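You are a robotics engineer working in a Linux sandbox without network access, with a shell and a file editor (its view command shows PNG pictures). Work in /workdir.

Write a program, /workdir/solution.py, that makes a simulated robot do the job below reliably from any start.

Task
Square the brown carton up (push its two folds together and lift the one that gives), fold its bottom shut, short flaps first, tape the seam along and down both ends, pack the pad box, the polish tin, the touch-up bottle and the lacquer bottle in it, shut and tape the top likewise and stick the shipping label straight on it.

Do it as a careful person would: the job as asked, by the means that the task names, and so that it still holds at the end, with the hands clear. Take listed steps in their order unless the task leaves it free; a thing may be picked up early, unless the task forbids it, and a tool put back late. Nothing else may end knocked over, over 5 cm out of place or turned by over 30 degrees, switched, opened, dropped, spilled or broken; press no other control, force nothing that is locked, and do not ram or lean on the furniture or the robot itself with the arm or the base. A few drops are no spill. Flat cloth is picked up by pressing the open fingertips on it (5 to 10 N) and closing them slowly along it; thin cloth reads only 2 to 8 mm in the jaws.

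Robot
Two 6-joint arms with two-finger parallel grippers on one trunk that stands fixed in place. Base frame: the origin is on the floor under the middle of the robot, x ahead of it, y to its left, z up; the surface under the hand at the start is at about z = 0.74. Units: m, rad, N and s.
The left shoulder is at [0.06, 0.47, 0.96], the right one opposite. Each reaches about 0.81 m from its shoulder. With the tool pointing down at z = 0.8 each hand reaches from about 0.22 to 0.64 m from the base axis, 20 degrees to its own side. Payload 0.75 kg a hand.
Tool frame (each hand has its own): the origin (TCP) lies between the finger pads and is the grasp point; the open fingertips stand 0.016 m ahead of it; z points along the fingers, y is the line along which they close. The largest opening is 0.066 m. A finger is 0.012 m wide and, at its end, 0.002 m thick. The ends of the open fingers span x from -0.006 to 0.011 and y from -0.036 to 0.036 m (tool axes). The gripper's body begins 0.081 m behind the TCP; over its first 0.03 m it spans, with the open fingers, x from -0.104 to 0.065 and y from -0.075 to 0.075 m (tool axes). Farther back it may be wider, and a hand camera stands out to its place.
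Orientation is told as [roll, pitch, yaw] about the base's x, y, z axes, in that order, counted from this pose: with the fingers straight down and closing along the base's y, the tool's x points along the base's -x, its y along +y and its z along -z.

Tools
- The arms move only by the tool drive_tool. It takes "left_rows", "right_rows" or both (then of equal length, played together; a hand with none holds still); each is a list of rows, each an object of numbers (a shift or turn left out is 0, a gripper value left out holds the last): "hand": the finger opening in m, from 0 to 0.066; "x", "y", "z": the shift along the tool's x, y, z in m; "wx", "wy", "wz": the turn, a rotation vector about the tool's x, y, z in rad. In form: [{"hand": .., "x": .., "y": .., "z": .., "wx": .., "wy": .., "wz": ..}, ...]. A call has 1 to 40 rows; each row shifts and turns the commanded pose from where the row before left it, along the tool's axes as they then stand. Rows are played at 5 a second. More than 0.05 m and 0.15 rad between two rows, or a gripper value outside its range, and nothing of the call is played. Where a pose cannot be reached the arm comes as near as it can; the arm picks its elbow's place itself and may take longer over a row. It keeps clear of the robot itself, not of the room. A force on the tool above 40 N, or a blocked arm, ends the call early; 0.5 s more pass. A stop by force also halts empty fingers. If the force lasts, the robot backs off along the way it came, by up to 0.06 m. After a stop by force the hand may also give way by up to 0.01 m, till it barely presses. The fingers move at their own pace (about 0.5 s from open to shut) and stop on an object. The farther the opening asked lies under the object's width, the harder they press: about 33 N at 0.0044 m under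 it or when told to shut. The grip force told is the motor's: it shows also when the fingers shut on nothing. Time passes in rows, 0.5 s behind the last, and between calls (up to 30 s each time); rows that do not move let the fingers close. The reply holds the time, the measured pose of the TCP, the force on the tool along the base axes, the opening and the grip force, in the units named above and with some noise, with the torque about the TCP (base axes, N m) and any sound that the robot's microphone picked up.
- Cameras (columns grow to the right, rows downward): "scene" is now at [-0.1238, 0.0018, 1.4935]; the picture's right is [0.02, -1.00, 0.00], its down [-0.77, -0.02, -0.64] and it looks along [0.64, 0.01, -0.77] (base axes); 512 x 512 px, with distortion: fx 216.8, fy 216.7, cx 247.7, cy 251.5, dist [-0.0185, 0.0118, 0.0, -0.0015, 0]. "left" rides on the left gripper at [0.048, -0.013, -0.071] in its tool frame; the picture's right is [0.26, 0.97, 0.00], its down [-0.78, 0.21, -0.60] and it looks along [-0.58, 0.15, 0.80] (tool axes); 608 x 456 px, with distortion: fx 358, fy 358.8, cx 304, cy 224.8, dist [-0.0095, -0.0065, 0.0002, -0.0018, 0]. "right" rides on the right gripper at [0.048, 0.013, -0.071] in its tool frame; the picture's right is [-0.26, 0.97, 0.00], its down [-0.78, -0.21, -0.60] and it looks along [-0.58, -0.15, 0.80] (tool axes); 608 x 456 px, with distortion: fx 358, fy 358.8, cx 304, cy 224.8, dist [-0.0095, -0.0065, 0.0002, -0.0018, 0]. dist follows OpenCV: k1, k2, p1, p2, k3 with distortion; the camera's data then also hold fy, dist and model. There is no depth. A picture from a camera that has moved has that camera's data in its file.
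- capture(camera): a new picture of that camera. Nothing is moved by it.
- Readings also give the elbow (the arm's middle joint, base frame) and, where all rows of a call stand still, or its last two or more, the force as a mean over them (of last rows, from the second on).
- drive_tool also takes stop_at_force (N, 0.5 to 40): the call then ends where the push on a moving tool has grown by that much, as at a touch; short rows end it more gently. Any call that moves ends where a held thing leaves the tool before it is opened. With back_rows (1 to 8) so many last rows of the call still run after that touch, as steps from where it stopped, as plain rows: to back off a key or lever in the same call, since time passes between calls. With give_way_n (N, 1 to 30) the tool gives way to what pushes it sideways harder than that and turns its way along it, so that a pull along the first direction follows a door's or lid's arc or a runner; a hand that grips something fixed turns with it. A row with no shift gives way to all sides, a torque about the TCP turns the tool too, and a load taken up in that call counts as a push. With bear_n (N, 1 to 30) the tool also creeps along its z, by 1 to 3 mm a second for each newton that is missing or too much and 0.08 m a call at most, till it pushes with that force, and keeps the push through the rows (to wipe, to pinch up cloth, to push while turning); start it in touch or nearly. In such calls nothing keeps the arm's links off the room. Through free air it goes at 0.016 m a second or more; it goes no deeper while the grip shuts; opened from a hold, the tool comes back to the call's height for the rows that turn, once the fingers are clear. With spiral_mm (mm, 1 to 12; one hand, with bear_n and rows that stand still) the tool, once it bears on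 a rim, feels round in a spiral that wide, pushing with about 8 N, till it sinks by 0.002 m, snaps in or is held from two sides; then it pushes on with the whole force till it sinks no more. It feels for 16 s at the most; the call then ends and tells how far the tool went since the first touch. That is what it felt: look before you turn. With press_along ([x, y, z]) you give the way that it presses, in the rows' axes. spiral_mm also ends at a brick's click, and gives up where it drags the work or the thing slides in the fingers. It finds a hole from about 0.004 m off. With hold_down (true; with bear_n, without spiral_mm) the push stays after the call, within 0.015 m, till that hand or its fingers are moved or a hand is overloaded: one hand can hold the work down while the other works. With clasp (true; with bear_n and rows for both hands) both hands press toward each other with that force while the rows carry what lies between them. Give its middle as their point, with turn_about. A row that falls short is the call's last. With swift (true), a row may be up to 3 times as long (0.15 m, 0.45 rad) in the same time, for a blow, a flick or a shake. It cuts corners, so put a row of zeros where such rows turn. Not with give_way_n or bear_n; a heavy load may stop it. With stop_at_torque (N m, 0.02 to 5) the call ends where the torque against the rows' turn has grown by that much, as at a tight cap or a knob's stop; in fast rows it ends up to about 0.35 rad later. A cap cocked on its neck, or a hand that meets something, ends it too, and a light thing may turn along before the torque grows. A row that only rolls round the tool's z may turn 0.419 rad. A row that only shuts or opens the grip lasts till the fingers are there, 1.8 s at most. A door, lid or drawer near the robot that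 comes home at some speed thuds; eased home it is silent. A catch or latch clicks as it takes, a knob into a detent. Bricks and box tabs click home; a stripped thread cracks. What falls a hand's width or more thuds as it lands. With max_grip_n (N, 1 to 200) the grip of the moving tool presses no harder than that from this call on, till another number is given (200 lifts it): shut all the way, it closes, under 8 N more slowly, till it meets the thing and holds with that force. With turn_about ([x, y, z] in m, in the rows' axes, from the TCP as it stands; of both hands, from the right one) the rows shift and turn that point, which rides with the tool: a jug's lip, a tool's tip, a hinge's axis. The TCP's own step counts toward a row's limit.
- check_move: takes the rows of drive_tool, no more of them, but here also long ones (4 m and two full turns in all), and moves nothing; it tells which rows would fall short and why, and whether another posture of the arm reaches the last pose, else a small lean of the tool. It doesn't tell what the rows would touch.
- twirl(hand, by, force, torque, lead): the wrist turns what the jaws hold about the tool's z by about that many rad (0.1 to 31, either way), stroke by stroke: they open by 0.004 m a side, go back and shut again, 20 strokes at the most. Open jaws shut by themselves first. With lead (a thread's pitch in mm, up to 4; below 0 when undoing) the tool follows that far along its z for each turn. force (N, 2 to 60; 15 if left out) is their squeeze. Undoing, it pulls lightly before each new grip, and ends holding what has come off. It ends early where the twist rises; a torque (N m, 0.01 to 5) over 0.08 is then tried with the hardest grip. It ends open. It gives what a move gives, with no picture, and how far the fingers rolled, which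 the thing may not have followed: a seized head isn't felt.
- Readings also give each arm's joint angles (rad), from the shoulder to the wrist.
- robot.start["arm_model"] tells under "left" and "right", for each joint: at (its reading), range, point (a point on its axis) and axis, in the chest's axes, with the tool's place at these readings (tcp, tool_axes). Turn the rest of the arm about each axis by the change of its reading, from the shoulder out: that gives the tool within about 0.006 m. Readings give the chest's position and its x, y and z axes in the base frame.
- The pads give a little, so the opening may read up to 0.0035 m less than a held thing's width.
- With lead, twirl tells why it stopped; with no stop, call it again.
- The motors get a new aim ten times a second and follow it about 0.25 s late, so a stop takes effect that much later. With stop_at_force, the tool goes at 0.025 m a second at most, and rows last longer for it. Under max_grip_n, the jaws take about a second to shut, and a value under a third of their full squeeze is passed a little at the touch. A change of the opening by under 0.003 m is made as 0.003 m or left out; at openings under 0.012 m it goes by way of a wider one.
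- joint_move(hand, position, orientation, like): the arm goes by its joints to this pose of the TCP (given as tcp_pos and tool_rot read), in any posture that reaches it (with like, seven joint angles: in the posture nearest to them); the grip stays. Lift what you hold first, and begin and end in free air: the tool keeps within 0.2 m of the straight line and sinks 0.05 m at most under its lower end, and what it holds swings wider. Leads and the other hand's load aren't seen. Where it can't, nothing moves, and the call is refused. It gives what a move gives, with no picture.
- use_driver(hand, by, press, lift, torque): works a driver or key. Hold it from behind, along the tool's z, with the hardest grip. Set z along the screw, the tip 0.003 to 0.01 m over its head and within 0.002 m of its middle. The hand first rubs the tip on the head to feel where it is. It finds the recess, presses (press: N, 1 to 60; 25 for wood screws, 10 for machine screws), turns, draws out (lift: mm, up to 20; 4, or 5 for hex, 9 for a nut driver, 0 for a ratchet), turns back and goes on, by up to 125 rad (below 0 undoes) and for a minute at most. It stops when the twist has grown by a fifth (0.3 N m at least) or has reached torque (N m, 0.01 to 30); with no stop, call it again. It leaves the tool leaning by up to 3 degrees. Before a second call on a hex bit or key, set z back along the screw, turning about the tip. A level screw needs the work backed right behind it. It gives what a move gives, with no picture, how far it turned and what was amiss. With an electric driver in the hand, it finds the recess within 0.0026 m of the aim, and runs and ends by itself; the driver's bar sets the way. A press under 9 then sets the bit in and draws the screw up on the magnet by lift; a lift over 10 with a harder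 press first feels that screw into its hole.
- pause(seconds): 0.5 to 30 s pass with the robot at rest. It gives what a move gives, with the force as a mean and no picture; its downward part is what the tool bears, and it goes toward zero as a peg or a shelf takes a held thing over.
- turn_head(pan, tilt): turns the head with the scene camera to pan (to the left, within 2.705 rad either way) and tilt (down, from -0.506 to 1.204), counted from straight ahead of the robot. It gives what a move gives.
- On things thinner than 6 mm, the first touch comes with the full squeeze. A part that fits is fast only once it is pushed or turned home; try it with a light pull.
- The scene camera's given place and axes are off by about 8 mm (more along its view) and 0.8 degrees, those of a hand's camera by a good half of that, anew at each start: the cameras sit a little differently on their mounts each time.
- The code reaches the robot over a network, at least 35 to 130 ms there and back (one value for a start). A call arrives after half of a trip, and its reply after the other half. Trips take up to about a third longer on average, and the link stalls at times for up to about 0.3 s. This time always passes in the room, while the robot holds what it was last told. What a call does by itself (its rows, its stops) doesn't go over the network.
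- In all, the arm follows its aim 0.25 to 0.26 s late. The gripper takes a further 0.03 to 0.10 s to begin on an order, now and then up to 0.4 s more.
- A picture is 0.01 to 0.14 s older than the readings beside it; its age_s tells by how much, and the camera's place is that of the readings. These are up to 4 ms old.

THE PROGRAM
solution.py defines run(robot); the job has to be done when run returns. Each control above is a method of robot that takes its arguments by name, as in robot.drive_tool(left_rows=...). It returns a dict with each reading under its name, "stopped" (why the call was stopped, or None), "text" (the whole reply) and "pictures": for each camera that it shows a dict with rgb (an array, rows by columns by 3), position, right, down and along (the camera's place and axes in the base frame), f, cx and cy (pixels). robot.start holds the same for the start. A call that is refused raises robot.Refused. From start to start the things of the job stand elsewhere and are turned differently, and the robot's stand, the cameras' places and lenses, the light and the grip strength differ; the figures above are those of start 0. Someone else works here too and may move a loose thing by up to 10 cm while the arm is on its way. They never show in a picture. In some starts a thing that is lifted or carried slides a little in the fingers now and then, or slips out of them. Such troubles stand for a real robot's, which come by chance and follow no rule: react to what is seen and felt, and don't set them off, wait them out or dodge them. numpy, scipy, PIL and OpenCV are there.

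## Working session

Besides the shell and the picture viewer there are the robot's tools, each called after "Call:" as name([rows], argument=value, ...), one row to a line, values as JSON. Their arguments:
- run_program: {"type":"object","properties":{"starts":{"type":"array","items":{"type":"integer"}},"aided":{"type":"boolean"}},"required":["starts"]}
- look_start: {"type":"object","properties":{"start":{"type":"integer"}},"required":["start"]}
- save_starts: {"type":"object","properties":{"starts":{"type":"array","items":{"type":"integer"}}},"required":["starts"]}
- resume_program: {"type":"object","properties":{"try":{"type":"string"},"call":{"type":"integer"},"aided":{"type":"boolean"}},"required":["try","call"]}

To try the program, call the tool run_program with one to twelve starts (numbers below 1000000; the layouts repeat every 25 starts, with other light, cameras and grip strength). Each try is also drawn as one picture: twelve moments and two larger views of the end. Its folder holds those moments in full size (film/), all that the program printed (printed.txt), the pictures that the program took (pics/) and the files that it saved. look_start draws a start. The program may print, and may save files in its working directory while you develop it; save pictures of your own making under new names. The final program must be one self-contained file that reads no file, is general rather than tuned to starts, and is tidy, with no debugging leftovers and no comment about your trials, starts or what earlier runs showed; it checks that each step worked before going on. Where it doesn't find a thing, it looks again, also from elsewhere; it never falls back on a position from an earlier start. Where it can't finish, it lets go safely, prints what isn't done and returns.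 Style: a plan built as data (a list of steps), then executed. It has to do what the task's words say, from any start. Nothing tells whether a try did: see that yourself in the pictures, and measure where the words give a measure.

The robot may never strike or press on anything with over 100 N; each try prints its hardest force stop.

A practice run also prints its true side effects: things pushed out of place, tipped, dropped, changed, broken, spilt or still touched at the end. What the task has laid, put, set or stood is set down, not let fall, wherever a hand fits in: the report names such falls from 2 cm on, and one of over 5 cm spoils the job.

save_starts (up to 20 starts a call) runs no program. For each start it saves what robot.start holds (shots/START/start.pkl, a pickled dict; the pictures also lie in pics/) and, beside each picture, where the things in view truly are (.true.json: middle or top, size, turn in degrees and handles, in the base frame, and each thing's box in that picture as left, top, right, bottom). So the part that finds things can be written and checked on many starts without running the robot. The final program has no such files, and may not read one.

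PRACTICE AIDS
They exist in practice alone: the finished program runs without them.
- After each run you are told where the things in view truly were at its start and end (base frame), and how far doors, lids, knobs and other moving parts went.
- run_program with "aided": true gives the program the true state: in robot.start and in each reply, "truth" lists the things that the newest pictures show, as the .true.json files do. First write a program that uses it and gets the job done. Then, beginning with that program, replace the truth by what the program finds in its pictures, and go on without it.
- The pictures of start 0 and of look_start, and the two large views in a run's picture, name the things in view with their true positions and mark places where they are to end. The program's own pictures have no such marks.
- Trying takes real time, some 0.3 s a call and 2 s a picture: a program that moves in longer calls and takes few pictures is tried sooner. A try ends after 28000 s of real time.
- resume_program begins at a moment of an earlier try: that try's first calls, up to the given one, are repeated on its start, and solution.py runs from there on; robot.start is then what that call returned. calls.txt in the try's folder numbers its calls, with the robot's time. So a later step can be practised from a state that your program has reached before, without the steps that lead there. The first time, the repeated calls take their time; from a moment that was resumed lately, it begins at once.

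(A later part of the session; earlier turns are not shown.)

```bash
cd /workdir && cat src/g_goods.py
```

```text
# ---------------------------------------------------------------- the goods

SQUEEZE = 12
PARKING = [(0.5, -0.49), (0.41, -0.55), (0.5, -0.61), (0.41, -0.67), (0.59, -0.55), (0.5, -0.72)]

# A good's place in the carton: along and across the seam, the floor's height there, and how the hand may hold it.
Berth = namedtuple('Berth', 'along across floor facing styles')


def hold_on(good, facing, lean, offset=0.0, roll=0, skew=0):
    """The tool in a good's frame: its bulky side toward `facing`, its pads `offset` along from the middle."""
    R = yawed(facing + skew) @ turn_about((1, 0, 0), roll) @ leaning(vec(1, 0, 0), lean)
    height = min(good.spans[0][2][1] - 0.009, 0.054)
    return Frame(heading(facing) * offset + UP * height - R @ vec(TIP_MIDDLE, 0, TIP - 0.007), R)


def hold_styles(good):
    """The leans and slants that a good may be taken with, the plainest first."""
    leans = (*range(10, 61, 10), -40, -50)
    if is_round(good):
        styles = itertools.product(leans, (0,), (0, -8, 8), (0,))
    else:
        styles = itertools.product((0, *leans), (0, -0.015, -0.025), (0, -8, 8, -16, 16), (0, -10, 10, -20, 20))
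    return sorted(styles, key=lambda style: np.abs(style) @ (0.5, 800, 2.5, 2))


def descent(side, way, height, slant=0.0):
    """Ways that come down to this one, leaning away from the shoulder where the reach needs it.

    With a slant they come from behind the fingers, so that the hand's camera has the goal in view.
    """
    def most_leeway(tool):
        return max(map(leeway, joint_choices(side, tool)), default=-1)

    wanted, sideways = min(0.2, most_leeway(way) - 0.005), np.cross(way.p - SHOULDER[side], UP)
    ways, lean, back = [way], 0, UP - slant * way.R[:, 2] * (1, 1, 0)
    for rise in height * np.linspace(0, 1, 6 + int(height / 0.015))[1:] ** 1.3:
        while most_leeway(high := Way(way.p + back * rise, turn_about(sideways, lean) @ way.R)) < wanted and lean < 40:
            lean += 2
        ways.insert(0, high)
    return ways


def opening_for(good):
    return min(WIDE, np.ptp(good.spans[0][1]) + 0.026)


def ease_of(job, side, good, tool):
    """How well an arm can come down to a tool pose, by its leeway and its gap to other things; or None."""
    if max(map(leeway, joint_choices(side, tool)), default=-1) < 0.035:
        return None
    ways = descent(side, Way(*tool), 0.06, 1)
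    start, least = best_start(side, ways)
    if least < 0.03:
        return None
    track = trace(side, ways, start)
    gap = min(job.body.room(side, q, opening_for(good), [good.name])[1:-1].min() for q in track[::-4])
    q = track[-1]
    balls = job.body.arms[side].balls(q, opening_for(good))
    over_table = balls[:, 2] - balls[:, 3] - TABLE
    if gap < 0.002 or abs(q[4]) < STRAIGHT or over_table[[0, 4]].min() < 0.002 or over_table[8:].min() < 0.005:
        return None
    return 3 * min(least, 0.2) + 15 * min(gap, 0.03) - 0.08 * abs(q[5]) - 0.05 * abs(q[3])


def easiest(job, side, good, options):
    """Of these frames and holds for a good, the pair that an arm manages best; or None."""
    rated = [(ease, option) for option in options if (ease := ease_of(job, side, good, option[0] * option[1]))]
    return max(rated, key=lambda pair: pair[0])[1] if rated else None


def hold_for(job, side, good, frame, style):
    option = easiest(job, side, good, [(frame, hold_on(good, facing, *style))
                                       for facing in range(0, 360, 5 if is_round(good) else 180)])
    return option and option[1]


def plan_carry(job, side, good, goals):
    """A hold that an arm can take a good with, and the first of the lists of goals that it can then set it on; or None."""
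    for style in hold_styles(good):
        hold = hold_for(job, side, good, job.places[good.name], style)
        for frames in goals if hold else ():
            option = easiest(job, side, good, [(frame, hold) for frame in frames])
            if option:
                return good, side, hold, option[0]
    return None


def parking_goals(job, good):
    """The free places beside the right arm; the pad box is to point to the shoulder, so that it is easily taken again."""
    goals = []
    for x, y in PARKING:
        if all(norm(job.places[other.name].p[:2] - (x, y)) > 0.09 for other in GOODS if other is not good):
            outward = azimuth_of(vec(x, y, 0) - SHOULDER['right'])
            turns = range(0, 360, 15) if is_round(good) else (0, -20, 20, 180, 160, 200)
            goals.append([level(x, y, TABLE, outward + angle) for angle in turns])
    return goals


def relay_goals(job, good):
    """Places on the flat carton from where the right arm can take a good on."""
    spots = [job.carton * level(x, y, FLAT_HEIGHT, 0) for x, y in ((0.02, -0.12), (0.07, -0.15), (-0.03, -0.1))]
    goals = [[spot * level(0, 0, 0, angle) for angle in range(0, 360, 15)] for spot in spots]
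    return [[frame for frame in frames if is_round(good) or hold_for(job, 'right', good, frame, (30,))] for frames in goals]


def pick_good(job, good, side, hold):
    body, (length, width, height) = job.body, np.ptp(good.spans[0], axis=1)
    ways = descent(side, Way(*(job.places[good.name] * hold)), 0.06, 1)
    body.travel({side: [ways[0]._replace(opening=WIDE)] + ways[1:]})
    ways = descent(side, Way(*(confirm(job, good, side) * hold)), 0.06, 1)
    body.follow({side: [way._replace(opening=opening_for(good)) for way in ways[:4]]})
    body.settle(side)
    body.follow({side: ways[4:]})
    body.grip(side, 0.0, max_grip_n=SQUEEZE)
    body.wait(0.5)
    job.sure.discard(good.name)
    require(-0.007 < body.opening(side) - width < 0.012, f'the fingers missed the {good.name}')
    del body.things[good.name]
    job.held[side] = good, hold
    body.arms[side].load = Load(np.array([[*hold.local(UP * height / 2), norm((length, height)) / 2]]))
    body.arms[side].opening = width
    body.follow({side: descent(side, ways[-1], 0.05)[-2::-1]})


def set_good(job, side, frame, height, slant=1):
    """Sets down what a hand holds, from that height, and goes back up."""
    body, (good, hold) = job.body, job.held[side]
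    ways = descent(side, raised(Way(*(frame * hold)), 0.002), height)
    body.travel({side: ways}, step=0.025)
    middle = len(ways) // 3
    body.follow({side: ways[1:middle]})
    body.settle(side)
    require(body.opening(side) > 0.012, f'the {good.name} has slipped out')
    body.follow({side: ways[middle:]})
    body.arms[side].load = EMPTY
    body.grip(side, min(WIDE, body.opening(side) + 0.014), max_grip_n=200)
    del job.held[side]
    job.note(good, frame)
    body.follow({side: descent(side, ways[-1], height, slant)[-2::-1]})


def carry(job, good, side, hold, goal):
    if abs(job.body.arms[OTHER[side]].way.p[1]) < 0.35:
        job.body.rest(OTHER[side])
    pick_good(job, good, side, hold)
    set_good(job, side, goal, 0.06)
    job.body.grip(side, WIDE)
    confirm(job, good, side)


def is_parked(job, good):
    frame = job.places[good.name]
    return good.name in job.sure and frame.is_upright and frame.p[1] < PARKING[0][1] + 0.03


def plan_parking(job, goods):
    """The next carry for one of these goods. What the right arm cannot reach, the left one hands on by way of the flat carton."""
    plans = itertools.chain((plan_carry(job, 'right', good, parking_goals(job, good)) for good in goods),
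                            (plan_carry(job, 'left', good, relay_goals(job, good)) for good in goods
                             if job.opened == 2 and not job.is_on_carton(job.places[good.name].p)))
    plan = next(filter(None, plans), None)
    require(plan, f'the {goods[0].name} is out of reach')
    return plan


def set_goods_aside(job):
    """Clears the middle of the table."""
    for good in GOODS:
        if good.name not in job.sure:
            find(job, good)
    while waiting := [good for good in GOODS if not is_parked(job, good)]:
        waiting.sort(key=lambda good: norm(job.places[good.name].p - SHOULDER['right']))
        carry(job, *plan_parking(job, waiting))


def are_goods_aside(job):
    return all(is_parked(job, good) for good in GOODS)


def pack(job, good, berth):
    """Stands a good on the carton's floor, clear of where the flaps will swing."""
    def best_hold():
        return next(filter(None, (hold_for(job, 'right', good, job.places[good.name], style) for style in berth.styles)), None)

    body = job.body
    find(job, good)
    if not best_hold():
        carry(job, *plan_parking(job, [good]))
    hold = best_hold()
    require(hold, f'the {good.name} is out of reach')
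    look(job)
    body.rest('left')
    box = job.carton
    goal = box * level(berth.along, berth.across, TABLE + berth.floor - box.p[2], berth.facing - azimuth_of(-hold.R[:, 0]))
    pick_good(job, good, 'right', hold)
    body.travel({'right': descent('right', Way(*(goal * hold)), 0.197)}, step=0.025)
    confirm_carton(job)
    set_good(job, 'right', goal, 0.195, slant=0)
    del body.things[good.name]


def is_packed(job, good):
    """Looks where the good was set down; failing that, on the table and then all over the carton's floor."""
    def is_inside(frame):
        return (np.abs(floor.local(frame.p)[:2]) < (LENGTH / 2, WIDTH / 2)).all()

    floor, last = job.carton * level(0, 0, TABLE + 0.006 - job.carton.p[2], 0), job.places[good.name]
    if is_inside(last) and measure(good, [job.eyes.peer('right', last.at(*good.spot), -UP, 0.3)], last, 0.02):
        return True
    found = locate(job, good)
    if found and not is_inside(found):
        return False
    job.body.things.pop(good.name, None)
    for slant in (0, 0.25, -0.25):
        views = [job.eyes.peer('right', floor.p, floor.R[:, 1] * slant - UP, 0.3)]
        for along in (-0.06, 0, 0.06):
            near = floor * level(along, 0, 0, 0)
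            if (measure(good, views, near, 0.055, good.turns)
                    or (good in BOTTLES and measure(good, views, near * TOPPLED, 0.055, range(0, 360, 12)))):
                return True
    return False
```

```bash
cd /workdir && cat src/a_base.py src/b_drive.py
```

```text
"""Makes up a flat carton, tapes it, packs it and labels it, with two arms and three cameras.

Lengths are in metres and forces in newtons. Joint angles are in radians, all other angles in degrees.
"""
import itertools
import math
from collections import namedtuple
from functools import partial

import cv2
import numpy as np
from scipy.optimize import least_squares
from scipy.spatial.transform import Rotation

SIDES = ('left', 'right')
OTHER = {'left': 'right', 'right': 'left'}
INWARD = {'left': -1.0, 'right': 1.0}       # the way along y from each arm to the robot's middle
TABLE, DECK = 0.74, 0.83                    # the heights of the table and of the robot's deck
WIDE = 0.066                                # the fingers' largest opening
ZERO = np.zeros(3)
UP = np.array([0.0, 0.0, 1.0])


class Failure(Exception):
    """A step did not do what it was meant to."""


def require(condition, complaint):
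    if not condition:
        raise Failure(complaint)


# ---------------------------------------------------------------- geometry

def vec(*values):
    return np.array(values, float)


def norm(v):
    return float(np.linalg.norm(v))


def unit(v):
    return np.asarray(v, float) / norm(v)


def sin(degrees):
    return math.sin(math.radians(degrees))


def cos(degrees):
    return math.cos(math.radians(degrees))


def heading(azimuth):
    return vec(cos(azimuth), sin(azimuth), 0)


def azimuth_of(v):
    return math.degrees(math.atan2(v[1], v[0]))


def wrap(degrees, period=360):
    return (degrees + period / 2) % period - period / 2


def rot_y(radians):
    c, s = math.cos(radians), math.sin(radians)
    return np.array([[c, 0, s], [0, 1, 0], [-s, 0, c]])


def rot_z(radians):
    c, s = math.cos(radians), math.sin(radians)
    return np.array([[c, -s, 0], [s, c, 0], [0, 0, 1]])


def yawed(degrees):
    return rot_z(math.radians(degrees))


def turn(rotation_vector):
    return cv2.Rodrigues(np.asarray(rotation_vector, float))[0]


def turn_about(axis, degrees):
    return turn(unit(axis) * math.radians(degrees))


def turn_between(first, second):
    """The rotation vector from one set of axes to another, in the first."""
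    return Rotation.from_matrix(first.T @ second).as_rotvec()


def axes_from(z, x):
    z = unit(z)
    x = unit(x - z * np.dot(x, z))
    return np.c_[x, np.cross(z, x), z]


def leaning(toward, lean):
    """Tool axes with the fingers down and pointing `lean` degrees toward a level direction.

    The bulky side of the hand (its -x) faces that direction too.
    """
    return axes_from(toward * sin(lean) - UP * cos(lean), -toward * cos(lean) - UP * sin(lean))


class Frame(namedtuple('Frame', 'p R')):
    """A place and three axes."""

    def at(self, *local):
        return self.p + self.R @ vec(*local)

    def place(self, points):
        return self.p + np.asarray(points, float) @ self.R.T

    def local(self, points):
        return (np.asarray(points, float) - self.p) @ self.R

    def __mul__(self, other):
        return Frame(self.place(other.p), self.R @ other.R)

    def moved(self, shift, angle=0.0):
        """Shifted along the base's axes and turned about the vertical."""
        return Frame(self.p + shift, yawed(angle) @ self.R)

    @property
    def is_upright(self):
        return self.R[2, 2] > 0.9

    @property
    def inverse(self):
        return Frame(self.local(ZERO), self.R.T)

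    @property
    def yaw(self):
        return azimuth_of(self.R[:, 0])


def level(x, y, z, yaw):
    return Frame(vec(x, y, z), yawed(yaw))


Block = namedtuple('Block', 'frame half')


def block(frame, xs, ys, zs):
    """The block that spans these ranges along a frame's axes."""
    span = np.array([xs, ys, zs], float)
    return Block(Frame(frame.place(span.mean(1)), frame.R), np.abs(span[:, 1] - span[:, 0]) / 2)


# ---------------------------------------------------------------- the arms' build

BASE = Frame(ZERO, np.eye(3))
HAND_DOWN = np.diag([-1.0, 1.0, -1.0])
SHOULDER = {'left': vec(0.06, 0.47, 0.96), 'right': vec(0.06, -0.47, 0.96)}
UPPER_ARM, ELBOW_OFFSET, FOREARM, HAND = math.hypot(0.3, 0.06), math.atan2(0.06, 0.3), 0.3, 0.1997
JOINT_LOW = vec(-3.054, -1.815, 0.3, -3.054, -1.8326, -3.054)     # the elbow is kept a little bent
JOINT_HIGH = vec(3.054, 1.2217, 3.1067, 3.054, 2.199, 3.054)
TIP = 0.016                                                     # the fingertips, ahead of the TCP
TIP_BACK, TIP_MIDDLE, TIP_FRONT = -0.005, 0.001, 0.008          # and their span along the tool's x

# How far a joint stays behind its aim: by friction, under the arm's weight, and under a torque.
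FRICTION = vec(0.0022, 0.003, 0.006, 0.0035, 0.004, 0.0025)
FRICTION_BY_LOAD = vec(0, 0.0017, 0, 0, 0, 0)
SAG = vec(0, 0.0031, 0.0026, 0.011, 0, 0)
STIFFNESS = vec(70, 420, 360, 60, 70, 12)

Posture = namedtuple('Posture', 'tool elbow wrist pivots axes')


def posture(side, q):
    sign, shoulder = INWARD[side], SHOULDER[side]
    base = rot_z(sign * q[0])
    elbow = shoulder + base @ rot_y(q[1] + ELBOW_OFFSET)[:, 2] * UPPER_ARM
    forearm = base @ rot_y(q[1] + q[2]) @ rot_z(sign * q[3])
    wrist = elbow + forearm[:, 2] * FOREARM
    R = forearm @ rot_y(q[4]) @ rot_z(sign * q[5])
    axes = np.array([sign * UP, base[:, 1], base[:, 1], sign * forearm[:, 2], forearm[:, 1], sign * R[:, 2]])
    pivots = np.array([shoulder, shoulder, elbow, wrist, wrist, wrist])
    return Posture(Frame(wrist + R[:, 2] * HAND, R), elbow, wrist, pivots, axes)


def joint_choices(side, tool):
    """The joint angles that put the tool there: with the wrist bent either way, or none if it is too far."""
    sign = INWARD[side]
    reach = tool.p - tool.R[:, 2] * HAND - SHOULDER[side]
    bend = (reach @ reach - UPPER_ARM ** 2 - FOREARM ** 2) / (2 * UPPER_ARM * FOREARM)
    if abs(bend) > 1:
        return []
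    bend = math.acos(bend)
    swing = math.atan2(reach[1], reach[0])
    slope = math.atan2(math.hypot(*reach[:2]), reach[2])
    slope -= math.atan2(FOREARM * math.sin(bend), UPPER_ARM + FOREARM * math.cos(bend))
    M = (rot_z(swing) @ rot_y(slope + bend)).T @ tool.R
    arm = sign * swing, slope - ELBOW_OFFSET, bend + ELBOW_OFFSET
    return [vec(*arm, sign * math.atan2(way * M[1, 2], way * M[0, 2]), way * math.acos(np.clip(M[2, 2], -1, 1)),
                sign * math.atan2(way * M[2, 1], -way * M[2, 0])) for way in (1, -1)]


def joints_near(side, tool, q):
    return min(joint_choices(side, tool), key=lambda choice: np.abs(choice - q).max(), default=None)


def leeway(q):
    """How far the joints are from their ends; below zero where they cannot be set so."""
    return -1.0 if q is None else float(min((q - JOINT_LOW).min(), (JOINT_HIGH - q).min()))


def trace(side, tools, q):
    """The joint angles for a run of tool poses, going on from q; None where the arm cannot follow."""
    track = []
    for tool in tools:
        before, q = q, joints_near(side, tool, q)
        if leeway(q) <= 0 or np.abs(q - before).max() > 1.2:
            return None
        track.append(q)
    return track


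def best_start(side, tools):
    """The joint angles to begin a run of tool poses with, and the least leeway that the run then has."""
    best, best_score, best_leeway = None, -math.inf, -1.0
    for q in joint_choices(side, tools[0]):
        track = trace(side, tools, q)
        if track:
            least = min(map(leeway, track))
            score = min(least, 0.25) - 0.02 * abs(q[3])
            if score > best_score:
                best, best_score, best_leeway = q, score, least
    return best, best_leeway


def misreading(side, read):
    """What the true joint angles exceed those read by, for a unit of each of an arm's nine errors.

    These are an angle at each joint and a shift of the whole hand.
    """
    _, _, wrist, pivots, axes = posture(side, read)
    by_arm = np.linalg.inv(np.cross(axes[:3], wrist - pivots[:3]).T)
    by_wrist = -np.linalg.solve(axes[3:] @ axes[3:].T + 0.002 * np.eye(3), axes[3:] @ axes[:3].T @ by_arm)
    return np.c_[np.eye(6), np.r_[by_arm, by_wrist]]


def joint_torques(arm_posture, point, force):
    return (np.cross(point - arm_posture.pivots, force) * arm_posture.axes).sum(1)


def weight_torques(arm_posture):
    tool, elbow, wrist, pivots, _ = arm_posture
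    links = ((0.8, pivots[0] + (elbow - pivots[0]) * 0.68), (0.32, elbow + (wrist - elbow) * 0.35),
             (0.41, elbow + (wrist - elbow) * 0.8), (0.12, tool.at(0, 0, -0.155)), (0.6, tool.at(-0.015, 0, -0.095)))
    return sum(joint_torques(arm_posture, middle, -9.81 * mass * UP) * (np.arange(6) <= last)
               for last, (mass, middle) in enumerate(links, 1))


def hand_balls(opening):
    """Balls (x, y, z, radius, in tool axes) that fill out the fingers, the gripper and its cameras."""
    finger = ((0.001, 0.002, 0.008, 0.008), (0.003, 0.005, -0.01, 0.012),
              (0.003, 0.01, -0.035, 0.018), (-0.002, 0.014, -0.065, 0.026))
    balls = [(x, way * (opening / 2 + y), z, radius) for way in (-1, 1) for x, y, z, radius in finger]
    balls += [(0, y, -0.099, 0.026) for y in (-0.056, -0.019, 0.019, 0.056)]
    balls += [(0.046, 0, -0.08, 0.026), (-0.08, 0, -0.106, 0.033), (-0.045, 0, -0.135, 0.03),
              (0, 0, -0.135, 0.04), (0, 0, -0.17, 0.038), (0, 0, -0.2, 0.042)]
    return np.array(balls)


def arm_balls(side, q, on_hand):
    """The balls of a whole arm in the base frame; `on_hand` are those that ride with the tool."""
    tool, elbow, wrist, _, _ = posture(side, q)
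    shares = np.linspace(0.16, 1, 6)[:, None]
    links = np.r_[wrist + (elbow - wrist) * shares, elbow + (SHOULDER[side] - elbow) * shares[:3]]
    return np.r_[np.c_[tool.place(on_hand[:, :3]), on_hand[:, 3]], np.c_[links, np.full(len(links), 0.045)]]


def gaps_to_blocks(balls, blocks):
    """For each block, how far the nearest ball is from it."""
    middles, axes, halves = (np.array(part) for part in zip(*((b.frame.p, b.frame.R, b.half) for b in blocks)))
    over = np.abs((balls[None, :, :3] - middles[:, None]) @ axes) - halves[:, None]
    return (np.linalg.norm(np.maximum(over, 0), axis=2) + np.minimum(over.max(2), 0) - balls[:, 3]).min(1)


def gap_between(first, second):
    apart = np.linalg.norm(first[:, None, :3] - second[None, :, :3], axis=2)
    return (apart - first[:, None, 3] - second[None, :, 3]).min()


# ---------------------------------------------------------------- moving the arms

# Where the tool is to be, how its fingers stand (None: as they are) and what it is to push with.
Way = namedtuple('Way', 'p R opening force', defaults=(None, ZERO))

# What a hand holds: the balls that fill it out, its mass and middle, and the point that it works with.
Load = namedtuple('Load', 'balls mass middle point', defaults=(0.0, ZERO, ZERO))
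EMPTY = Load(np.zeros((0, 4)))

FIXTURES = [block(BASE, (0, 2), (-2, 2), (TABLE - 0.1, TABLE)),         # the table
            block(BASE, (-0.4, 0.19), (-0.62, 0.62), (0.79, DECK)),     # the robot's deck
            block(BASE, (-0.1, 0.16), (0.37, 0.57), (DECK, 0.92)),      # the arms' feet
            block(BASE, (-0.1, 0.16), (-0.57, -0.37), (DECK, 0.92)),
            block(BASE, (-0.3, -0.06), (-0.08, 0.08), (DECK, 1.6))]     # the head's post
CLEARANCE = 0.025
STRAIGHT = 0.15                 # rows cannot steer a wrist that is bent by less


def fingertips_at(point, R, corner=TIP_MIDDLE, opening=None, force=ZERO):
    return Way(point - R @ vec(corner, 0, TIP), R, opening, force)


def raised(way, height):
    return way._replace(p=way.p + UP * height)


def rows_between(first, second, step):
    """How many rows the move from one way to another takes."""
    return max(norm(second.p - first.p) / step, norm(turn_between(first.R, second.R)) / min(0.12, 8 * step))


def ways_through(side, pose, keys):
    return [pose(side, *key) for a, b in zip(keys, keys[1:]) for key in np.linspace(a, b, 13)]


class Arm:
    """One arm: where it is meant to be, and the aim that gets its soft, misread joints there."""

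    def __init__(self, side, reply):
        self.side = side
        self.errors = np.zeros(9)       # of its readings
        self.load = EMPTY
        self.opening = WIDE
        self.restart(reply)

    def restart(self, reply):
        """Takes the arm as it stands; its aim is no longer known exactly."""
        self.aim = self.read_tool(reply)
        self.q = self.true_joints(reply)
        self.slack = np.zeros(6)        # which way each joint last moved
        self.trim = np.zeros(6)
        self.force = ZERO
        self.rows = math.inf            # how many have been played since the aim was last known

    def read_tool(self, reply):
        R = Rotation.from_euler('xyz', reply[self.side + '_tool_rot']).as_matrix() @ HAND_DOWN
        return Frame(vec(*reply[self.side + '_tcp_pos']), R)

    def read_joints(self, reply):
        rough = np.delete(vec(*reply[self.side + '_joint angles']), 2)
        fine = joints_near(self.side, self.read_tool(reply), rough)
        return fine if fine is not None and np.abs(fine - rough).max() < 0.05 else rough

    def as_true(self, read):
        return read + misreading(self.side, read) @ self.errors

    def as_read(self, q):
        read = q - self.errors[:6]
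        for _ in range(2):
            read = q - misreading(self.side, read) @ self.errors
        return read

    def true_joints(self, reply):
        return self.as_true(self.read_joints(reply))

    @property
    def way(self):
        return Way(*posture(self.side, self.q).tool)

    def balls(self, q=None, opening=None):
        on_hand = np.r_[hand_balls(self.opening if opening is None else opening), self.load.balls]
        return arm_balls(self.side, self.q if q is None else q, on_hand)

    def advance(self, q, force):
        """Goes on to the next joint angles and returns the aim for them."""
        now = posture(self.side, q)
        weight = weight_torques(now)
        friction = FRICTION + FRICTION_BY_LOAD * np.abs(weight)
        self.slack = np.clip(self.slack + 2 * (q - self.q) / friction, -1, 1)
        self.q, self.force = q, force
        torque = joint_torques(now, now.tool.place(self.load.point), force)
        torque += joint_torques(now, now.tool.place(self.load.middle), 9.81 * self.load.mass * UP)
        lead = self.slack * friction - SAG * weight + torque / STIFFNESS + self.trim
        self.aim = posture(self.side, self.as_read(q) + lead).tool
        return self.aim


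class Body:
    """Both arms, moved in true coordinates and round the things on the table."""

    def __init__(self, robot):
        self.robot = robot
        self.reply = robot.start
        self.arms = {side: Arm(side, self.reply) for side in SIDES}
        self.things = {}                # name: the blocks that it takes up
        self.sounds = []
        self.at_rest = True
        self.random = np.random.default_rng(0)

    # readings

    def tool(self, side):
        return posture(side, self.arms[side].true_joints(self.reply)).tool

    def miss(self, side):
        """From where the tool is meant to be to where it is."""
        return self.tool(side).p - self.arms[side].way.p

    def opening(self, side):
        return self.reply[side + '_opening']

    def order(self, control, **arguments):
        """Calls one of the robot's controls; a call that is refused, stopped or falls short is a failure."""
        try:
            reply = getattr(self.robot, control)(**arguments)
        except self.robot.Refused as refusal:
            trouble = str(refusal)
        else:
            self.reply, self.at_rest = reply, control == 'pause'
            for line in reply['text'].splitlines():
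                if line.startswith('heard:'):
                    self.sounds += [sound.strip() for sound in line[6:].split(',')]
            trouble = reply['stopped'] or ('out of reach' in reply['text'] and 'a hand fell short')
        if trouble:
            for arm in self.arms.values():
                arm.restart(self.reply)
            raise Failure(trouble)

    # moves that are given row by row

    def play(self, tracks, **options):
        """Plays, for each side, a list of (joint angles, opening, force)."""
        length = max(len(track) for track in tracks.values())
        rows = {side: [] for side in tracks}
        for i in range(length):
            steps = {}
            for side, track in tracks.items():
                arm, (q, opening, force) = self.arms[side], track[min(i, len(track) - 1)]
                before = arm.aim
                after = arm.advance(q, force)
                steps[side] = before.R, after.p - before.p, turn_between(before.R, after.R), opening
            parts = 1 + int(max(max(norm(shift) / 0.048, norm(spin) / 0.145) for _, shift, spin, _ in steps.values()))
            for side, (R, shift, spin, opening) in steps.items():
                for part in range(parts):
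                    values = np.r_[shift @ R @ turn(spin * part / parts), spin] / parts
                    rows[side].append(dict(zip(('x', 'y', 'z', 'wx', 'wy', 'wz'), values.tolist())))
                    if opening is not None:
                        rows[side][-1]['hand'] = self.arms[side].opening = float(opening)
        for side in rows:
            self.arms[side].rows += len(rows[side])
        for first in range(0, len(rows[side]), 40):
            self.order('drive_tool', **{s + '_rows': r[first:first + 40] for s, r in rows.items()}, **options)

    def follow(self, ways, **options):
        """Plays, for each side, a list of ways, one a row."""
        tracks = {}
        for side, track in ways.items():
            joints = trace(side, track, self.arms[side].q)
            require(joints, f'the {side} hand cannot reach')
            tracks[side] = [(q, way.opening, way.force) for q, way in zip(joints, track)]
        self.play(tracks, **options)

    def sweep(self, sides, pose, keys, step=0.008):
        """Moves through `pose(side, *key)` as its numbers run evenly from key to key."""
        keys = [vec(*key) for key in keys]
        between, joints = [], {side: [self.arms[side].q] for side in sides}
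        for first, last in zip(keys, keys[1:]):
            count = 1
            for side in sides:
                ways = [pose(side, *key) for key in np.linspace(first, last, 13)]
                joints[side] = trace(side, ways, joints[side][-1])
                require(joints[side], f'the {side} hand cannot reach')
                count = max(count, sum(rows_between(a, b, step) for a, b in zip(ways, ways[1:])),
                            norm(ways[-1].force - ways[0].force) / 2.5,
                            12 * np.abs(np.diff(joints[side], axis=0)).max() / 0.2)
            between += list(np.linspace(first, last, math.ceil(count - 0.01) + 1)[1:])
        self.follow({side: [pose(side, *key) for key in between] for side in sides})

    def glide(self, goals, step=0.02, **options):
        """Moves each side's tool in a straight line to its way."""
        starts = {side: self.arms[side].way._replace(force=self.arms[side].force) for side in goals}
        count = max(max(rows_between(starts[s], goals[s], step), norm(goals[s].force - starts[s].force) / 4, 1)
                    for s in goals)
        shares = np.linspace(0, 1, math.ceil(count - 0.01) + 1)[1:]
        self.follow({side: [Way(a.p + (b.p - a.p) * k, a.R @ turn(turn_between(a.R, b.R) * k), b.opening,
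                                a.force + (b.force - a.force) * k) for k in shares]
                     for side, a, b in ((s, starts[s], goals[s]) for s in goals)}, **options)

    def shift(self, side, by, step=0.02):
        way = self.arms[side].way
        self.glide({side: way._replace(p=way.p + by)}, step)

    def grip(self, side, opening, **options):
        arm = self.arms[side]
        self.play({side: [(arm.q, opening, arm.force)] * 4}, **options)

    def wait(self, seconds):
        self.order('pause', seconds=seconds)

    def settle(self, *sides):
        """Works off what the joints still lack; for hands in free air."""
        for _ in range(3):
            tracks = {}
            for side in sides:
                arm = self.arms[side]
                lack = arm.q - arm.true_joints(self.reply)
                if norm(self.miss(side)) > 0.0012 or np.abs(lack).max() > 0.012:
                    slack = np.where(np.abs(lack) > 0.002, np.sign(lack), arm.slack)
                    arm.trim = np.clip(arm.trim + lack * (slack * arm.slack > 0), -0.02, 0.02)
                    arm.slack = slack
                    tracks[side] = [(arm.q, None, arm.force)] * 2
            if not tracks:
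                return
            self.play(tracks)

    # moves through free air

    def blocks(self, ignore=()):
        return FIXTURES + [b for name, blocks in self.things.items() if name not in ignore for b in blocks]

    def room(self, side, q, opening=None, ignore=()):
        """The gaps from an arm, set so, to all blocks and to the other arm."""
        balls = self.arms[side].balls(q, opening)
        return np.r_[gaps_to_blocks(balls, self.blocks(ignore)), gap_between(balls, self.arms[OTHER[side]].balls())]

    def route(self, side, goal, opening):
        """Joint angles to pass through on a free way to `goal`."""
        start = self.arms[side].q
        ends = [(self.room(side, q, opening), posture(side, q).tool.p) for q in (start, goal)]

        def is_free(a, b):
            for q in np.linspace(a, b, 3 + int(np.abs(b - a).max() / 0.04))[1:-1]:
                place = posture(side, q).tool.p
                needed = np.minimum(*(gaps + 0.15 * norm(place - end) for gaps, end in ends)) - 0.004
                if (self.room(side, q, opening) < np.minimum(needed, CLEARANCE)).any():
                    return False
            return True

        def nearby(q, spread):
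            tool = posture(side, q).tool
            moved = tool.p + UP * self.random.uniform(0, 0.2) - tool.R[:, 2] * self.random.uniform(0, 0.06)
            found = joints_near(side, Frame(moved + self.random.normal(0, spread, 3), tool.R), q)
            usable = leeway(found) > 0.03 and np.abs(found - q).max() < 1.5
            return found if usable else np.clip(q + self.random.normal(0, 4 * spread, 6), JOINT_LOW, JOINT_HIGH)

        if is_free(start, goal):
            return [goal]
        for spread in np.linspace(0.005, 0.15, 400):
            path = [start, nearby(start, spread), nearby((start + goal) / 2, spread), nearby(goal, spread), goal]
            if all(is_free(a, b) for a, b in zip(path, path[1:])):
                for i in (2, 1, 1):
                    if i + 1 < len(path) and is_free(path[i - 1], path[i + 1]):
                        del path[i]
                return path[1:]
        raise Failure(f'no free way for the {side} arm')

    def jump(self, side, q):
        """Goes a short way by the joints. The aim is given in absolute terms, so rows count from a known pose again."""
        arm = self.arms[side]
        arm.trim = np.zeros(6)
        aim = arm.advance(q, ZERO)
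        orientation = Rotation.from_matrix(aim.R @ HAND_DOWN).as_euler('xyz')
        self.order('joint_move', hand=side, position=aim.p.tolist(), orientation=orientation.tolist(),
                   like=np.insert(arm.as_read(q), 2, 0).tolist())
        arm.rows = 0

    def anchor(self, *free_sides):
        """Gives an arm its aim anew where that is lost, or where the arm is free and its rows' errors may have added up."""
        for side, arm in self.arms.items():
            if arm.rows == math.inf or (arm.rows > 250 and side in free_sides):
                self.jump(side, arm.q)

    def track_to(self, side, ways, step):
        arm, way = self.arms[side], ways[0]
        goal, _ = best_start(side, ways)
        require(goal is not None, f'the {side} hand cannot reach')
        path = [arm.q] + self.route(side, goal, max(arm.opening, way.opening or 0))
        track = []
        for a, b in zip(path, path[1:]):
            tools = [posture(side, q).tool for q in np.linspace(a, b, 11)]
            count = max(10 * max(rows_between(u, v, step) for u, v in zip(tools, tools[1:])), np.abs(b - a).max() / 0.15)
            track += [(q, way.opening, ZERO) for q in np.linspace(a, b, 2 + int(count))[1:]]
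        return track

    def straight_rows(self, side, track):
        """For each row of a track, whether the wrist is straight at its start or its end."""
        bends = np.abs([self.arms[side].q[4]] + [q[4] for q, _, _ in track])
        return np.minimum(bends[1:], bends[:-1]) < STRAIGHT

    def go_together(self, tracks):
        """Whether both arms can play their tracks at the same time."""
        gaps = [gap_between(*(self.arms[s].balls(t[min(i, len(t) - 1)][0], WIDE) for s, t in tracks.items()))
                for i in range(max(map(len, tracks.values())))]
        return (min(gaps) >= min(CLEARANCE, gaps[0] - 0.004, gaps[-1] - 0.004)
                and not any(self.straight_rows(side, track).any() for side, track in tracks.items()))

    def travel(self, goals, step=0.035):
        """Takes each side's tool through free air to the first of its ways, in a posture that suits them all."""
        self.anchor(*goals)
        for side in goals:
            self.arms[side].trim = np.zeros(6)
        if len(goals) == 2 and self.go_together(tracks := {s: self.track_to(s, ways, step) for s, ways in goals.items()}):
            self.play(tracks)
            return
        for side, ways in goals.items():
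            track = self.track_to(side, ways, step)
            for straight, group in itertools.groupby(zip(self.straight_rows(side, track), track), lambda pair: pair[0]):
                rows = [row for _, row in group]
                for q, _, _ in reversed(rows[::-5]) if straight else ():
                    self.jump(side, q)
                self.play({side: rows[-1:] if straight else rows})

    def approach(self, sides, pose, *runs):
        """Travels to where these runs of keys begin."""
        keys = [key for run in runs for key in run]
        self.travel({side: ways_through(side, pose, keys) for side in sides})

    def rest(self, *sides):
        """Takes hands up and to their own side, out of the other's and the head's way."""
        self.travel({side: [Way(vec(0.3, -0.42 * INWARD[side], 1.06), HAND_DOWN)] for side in sides})
```

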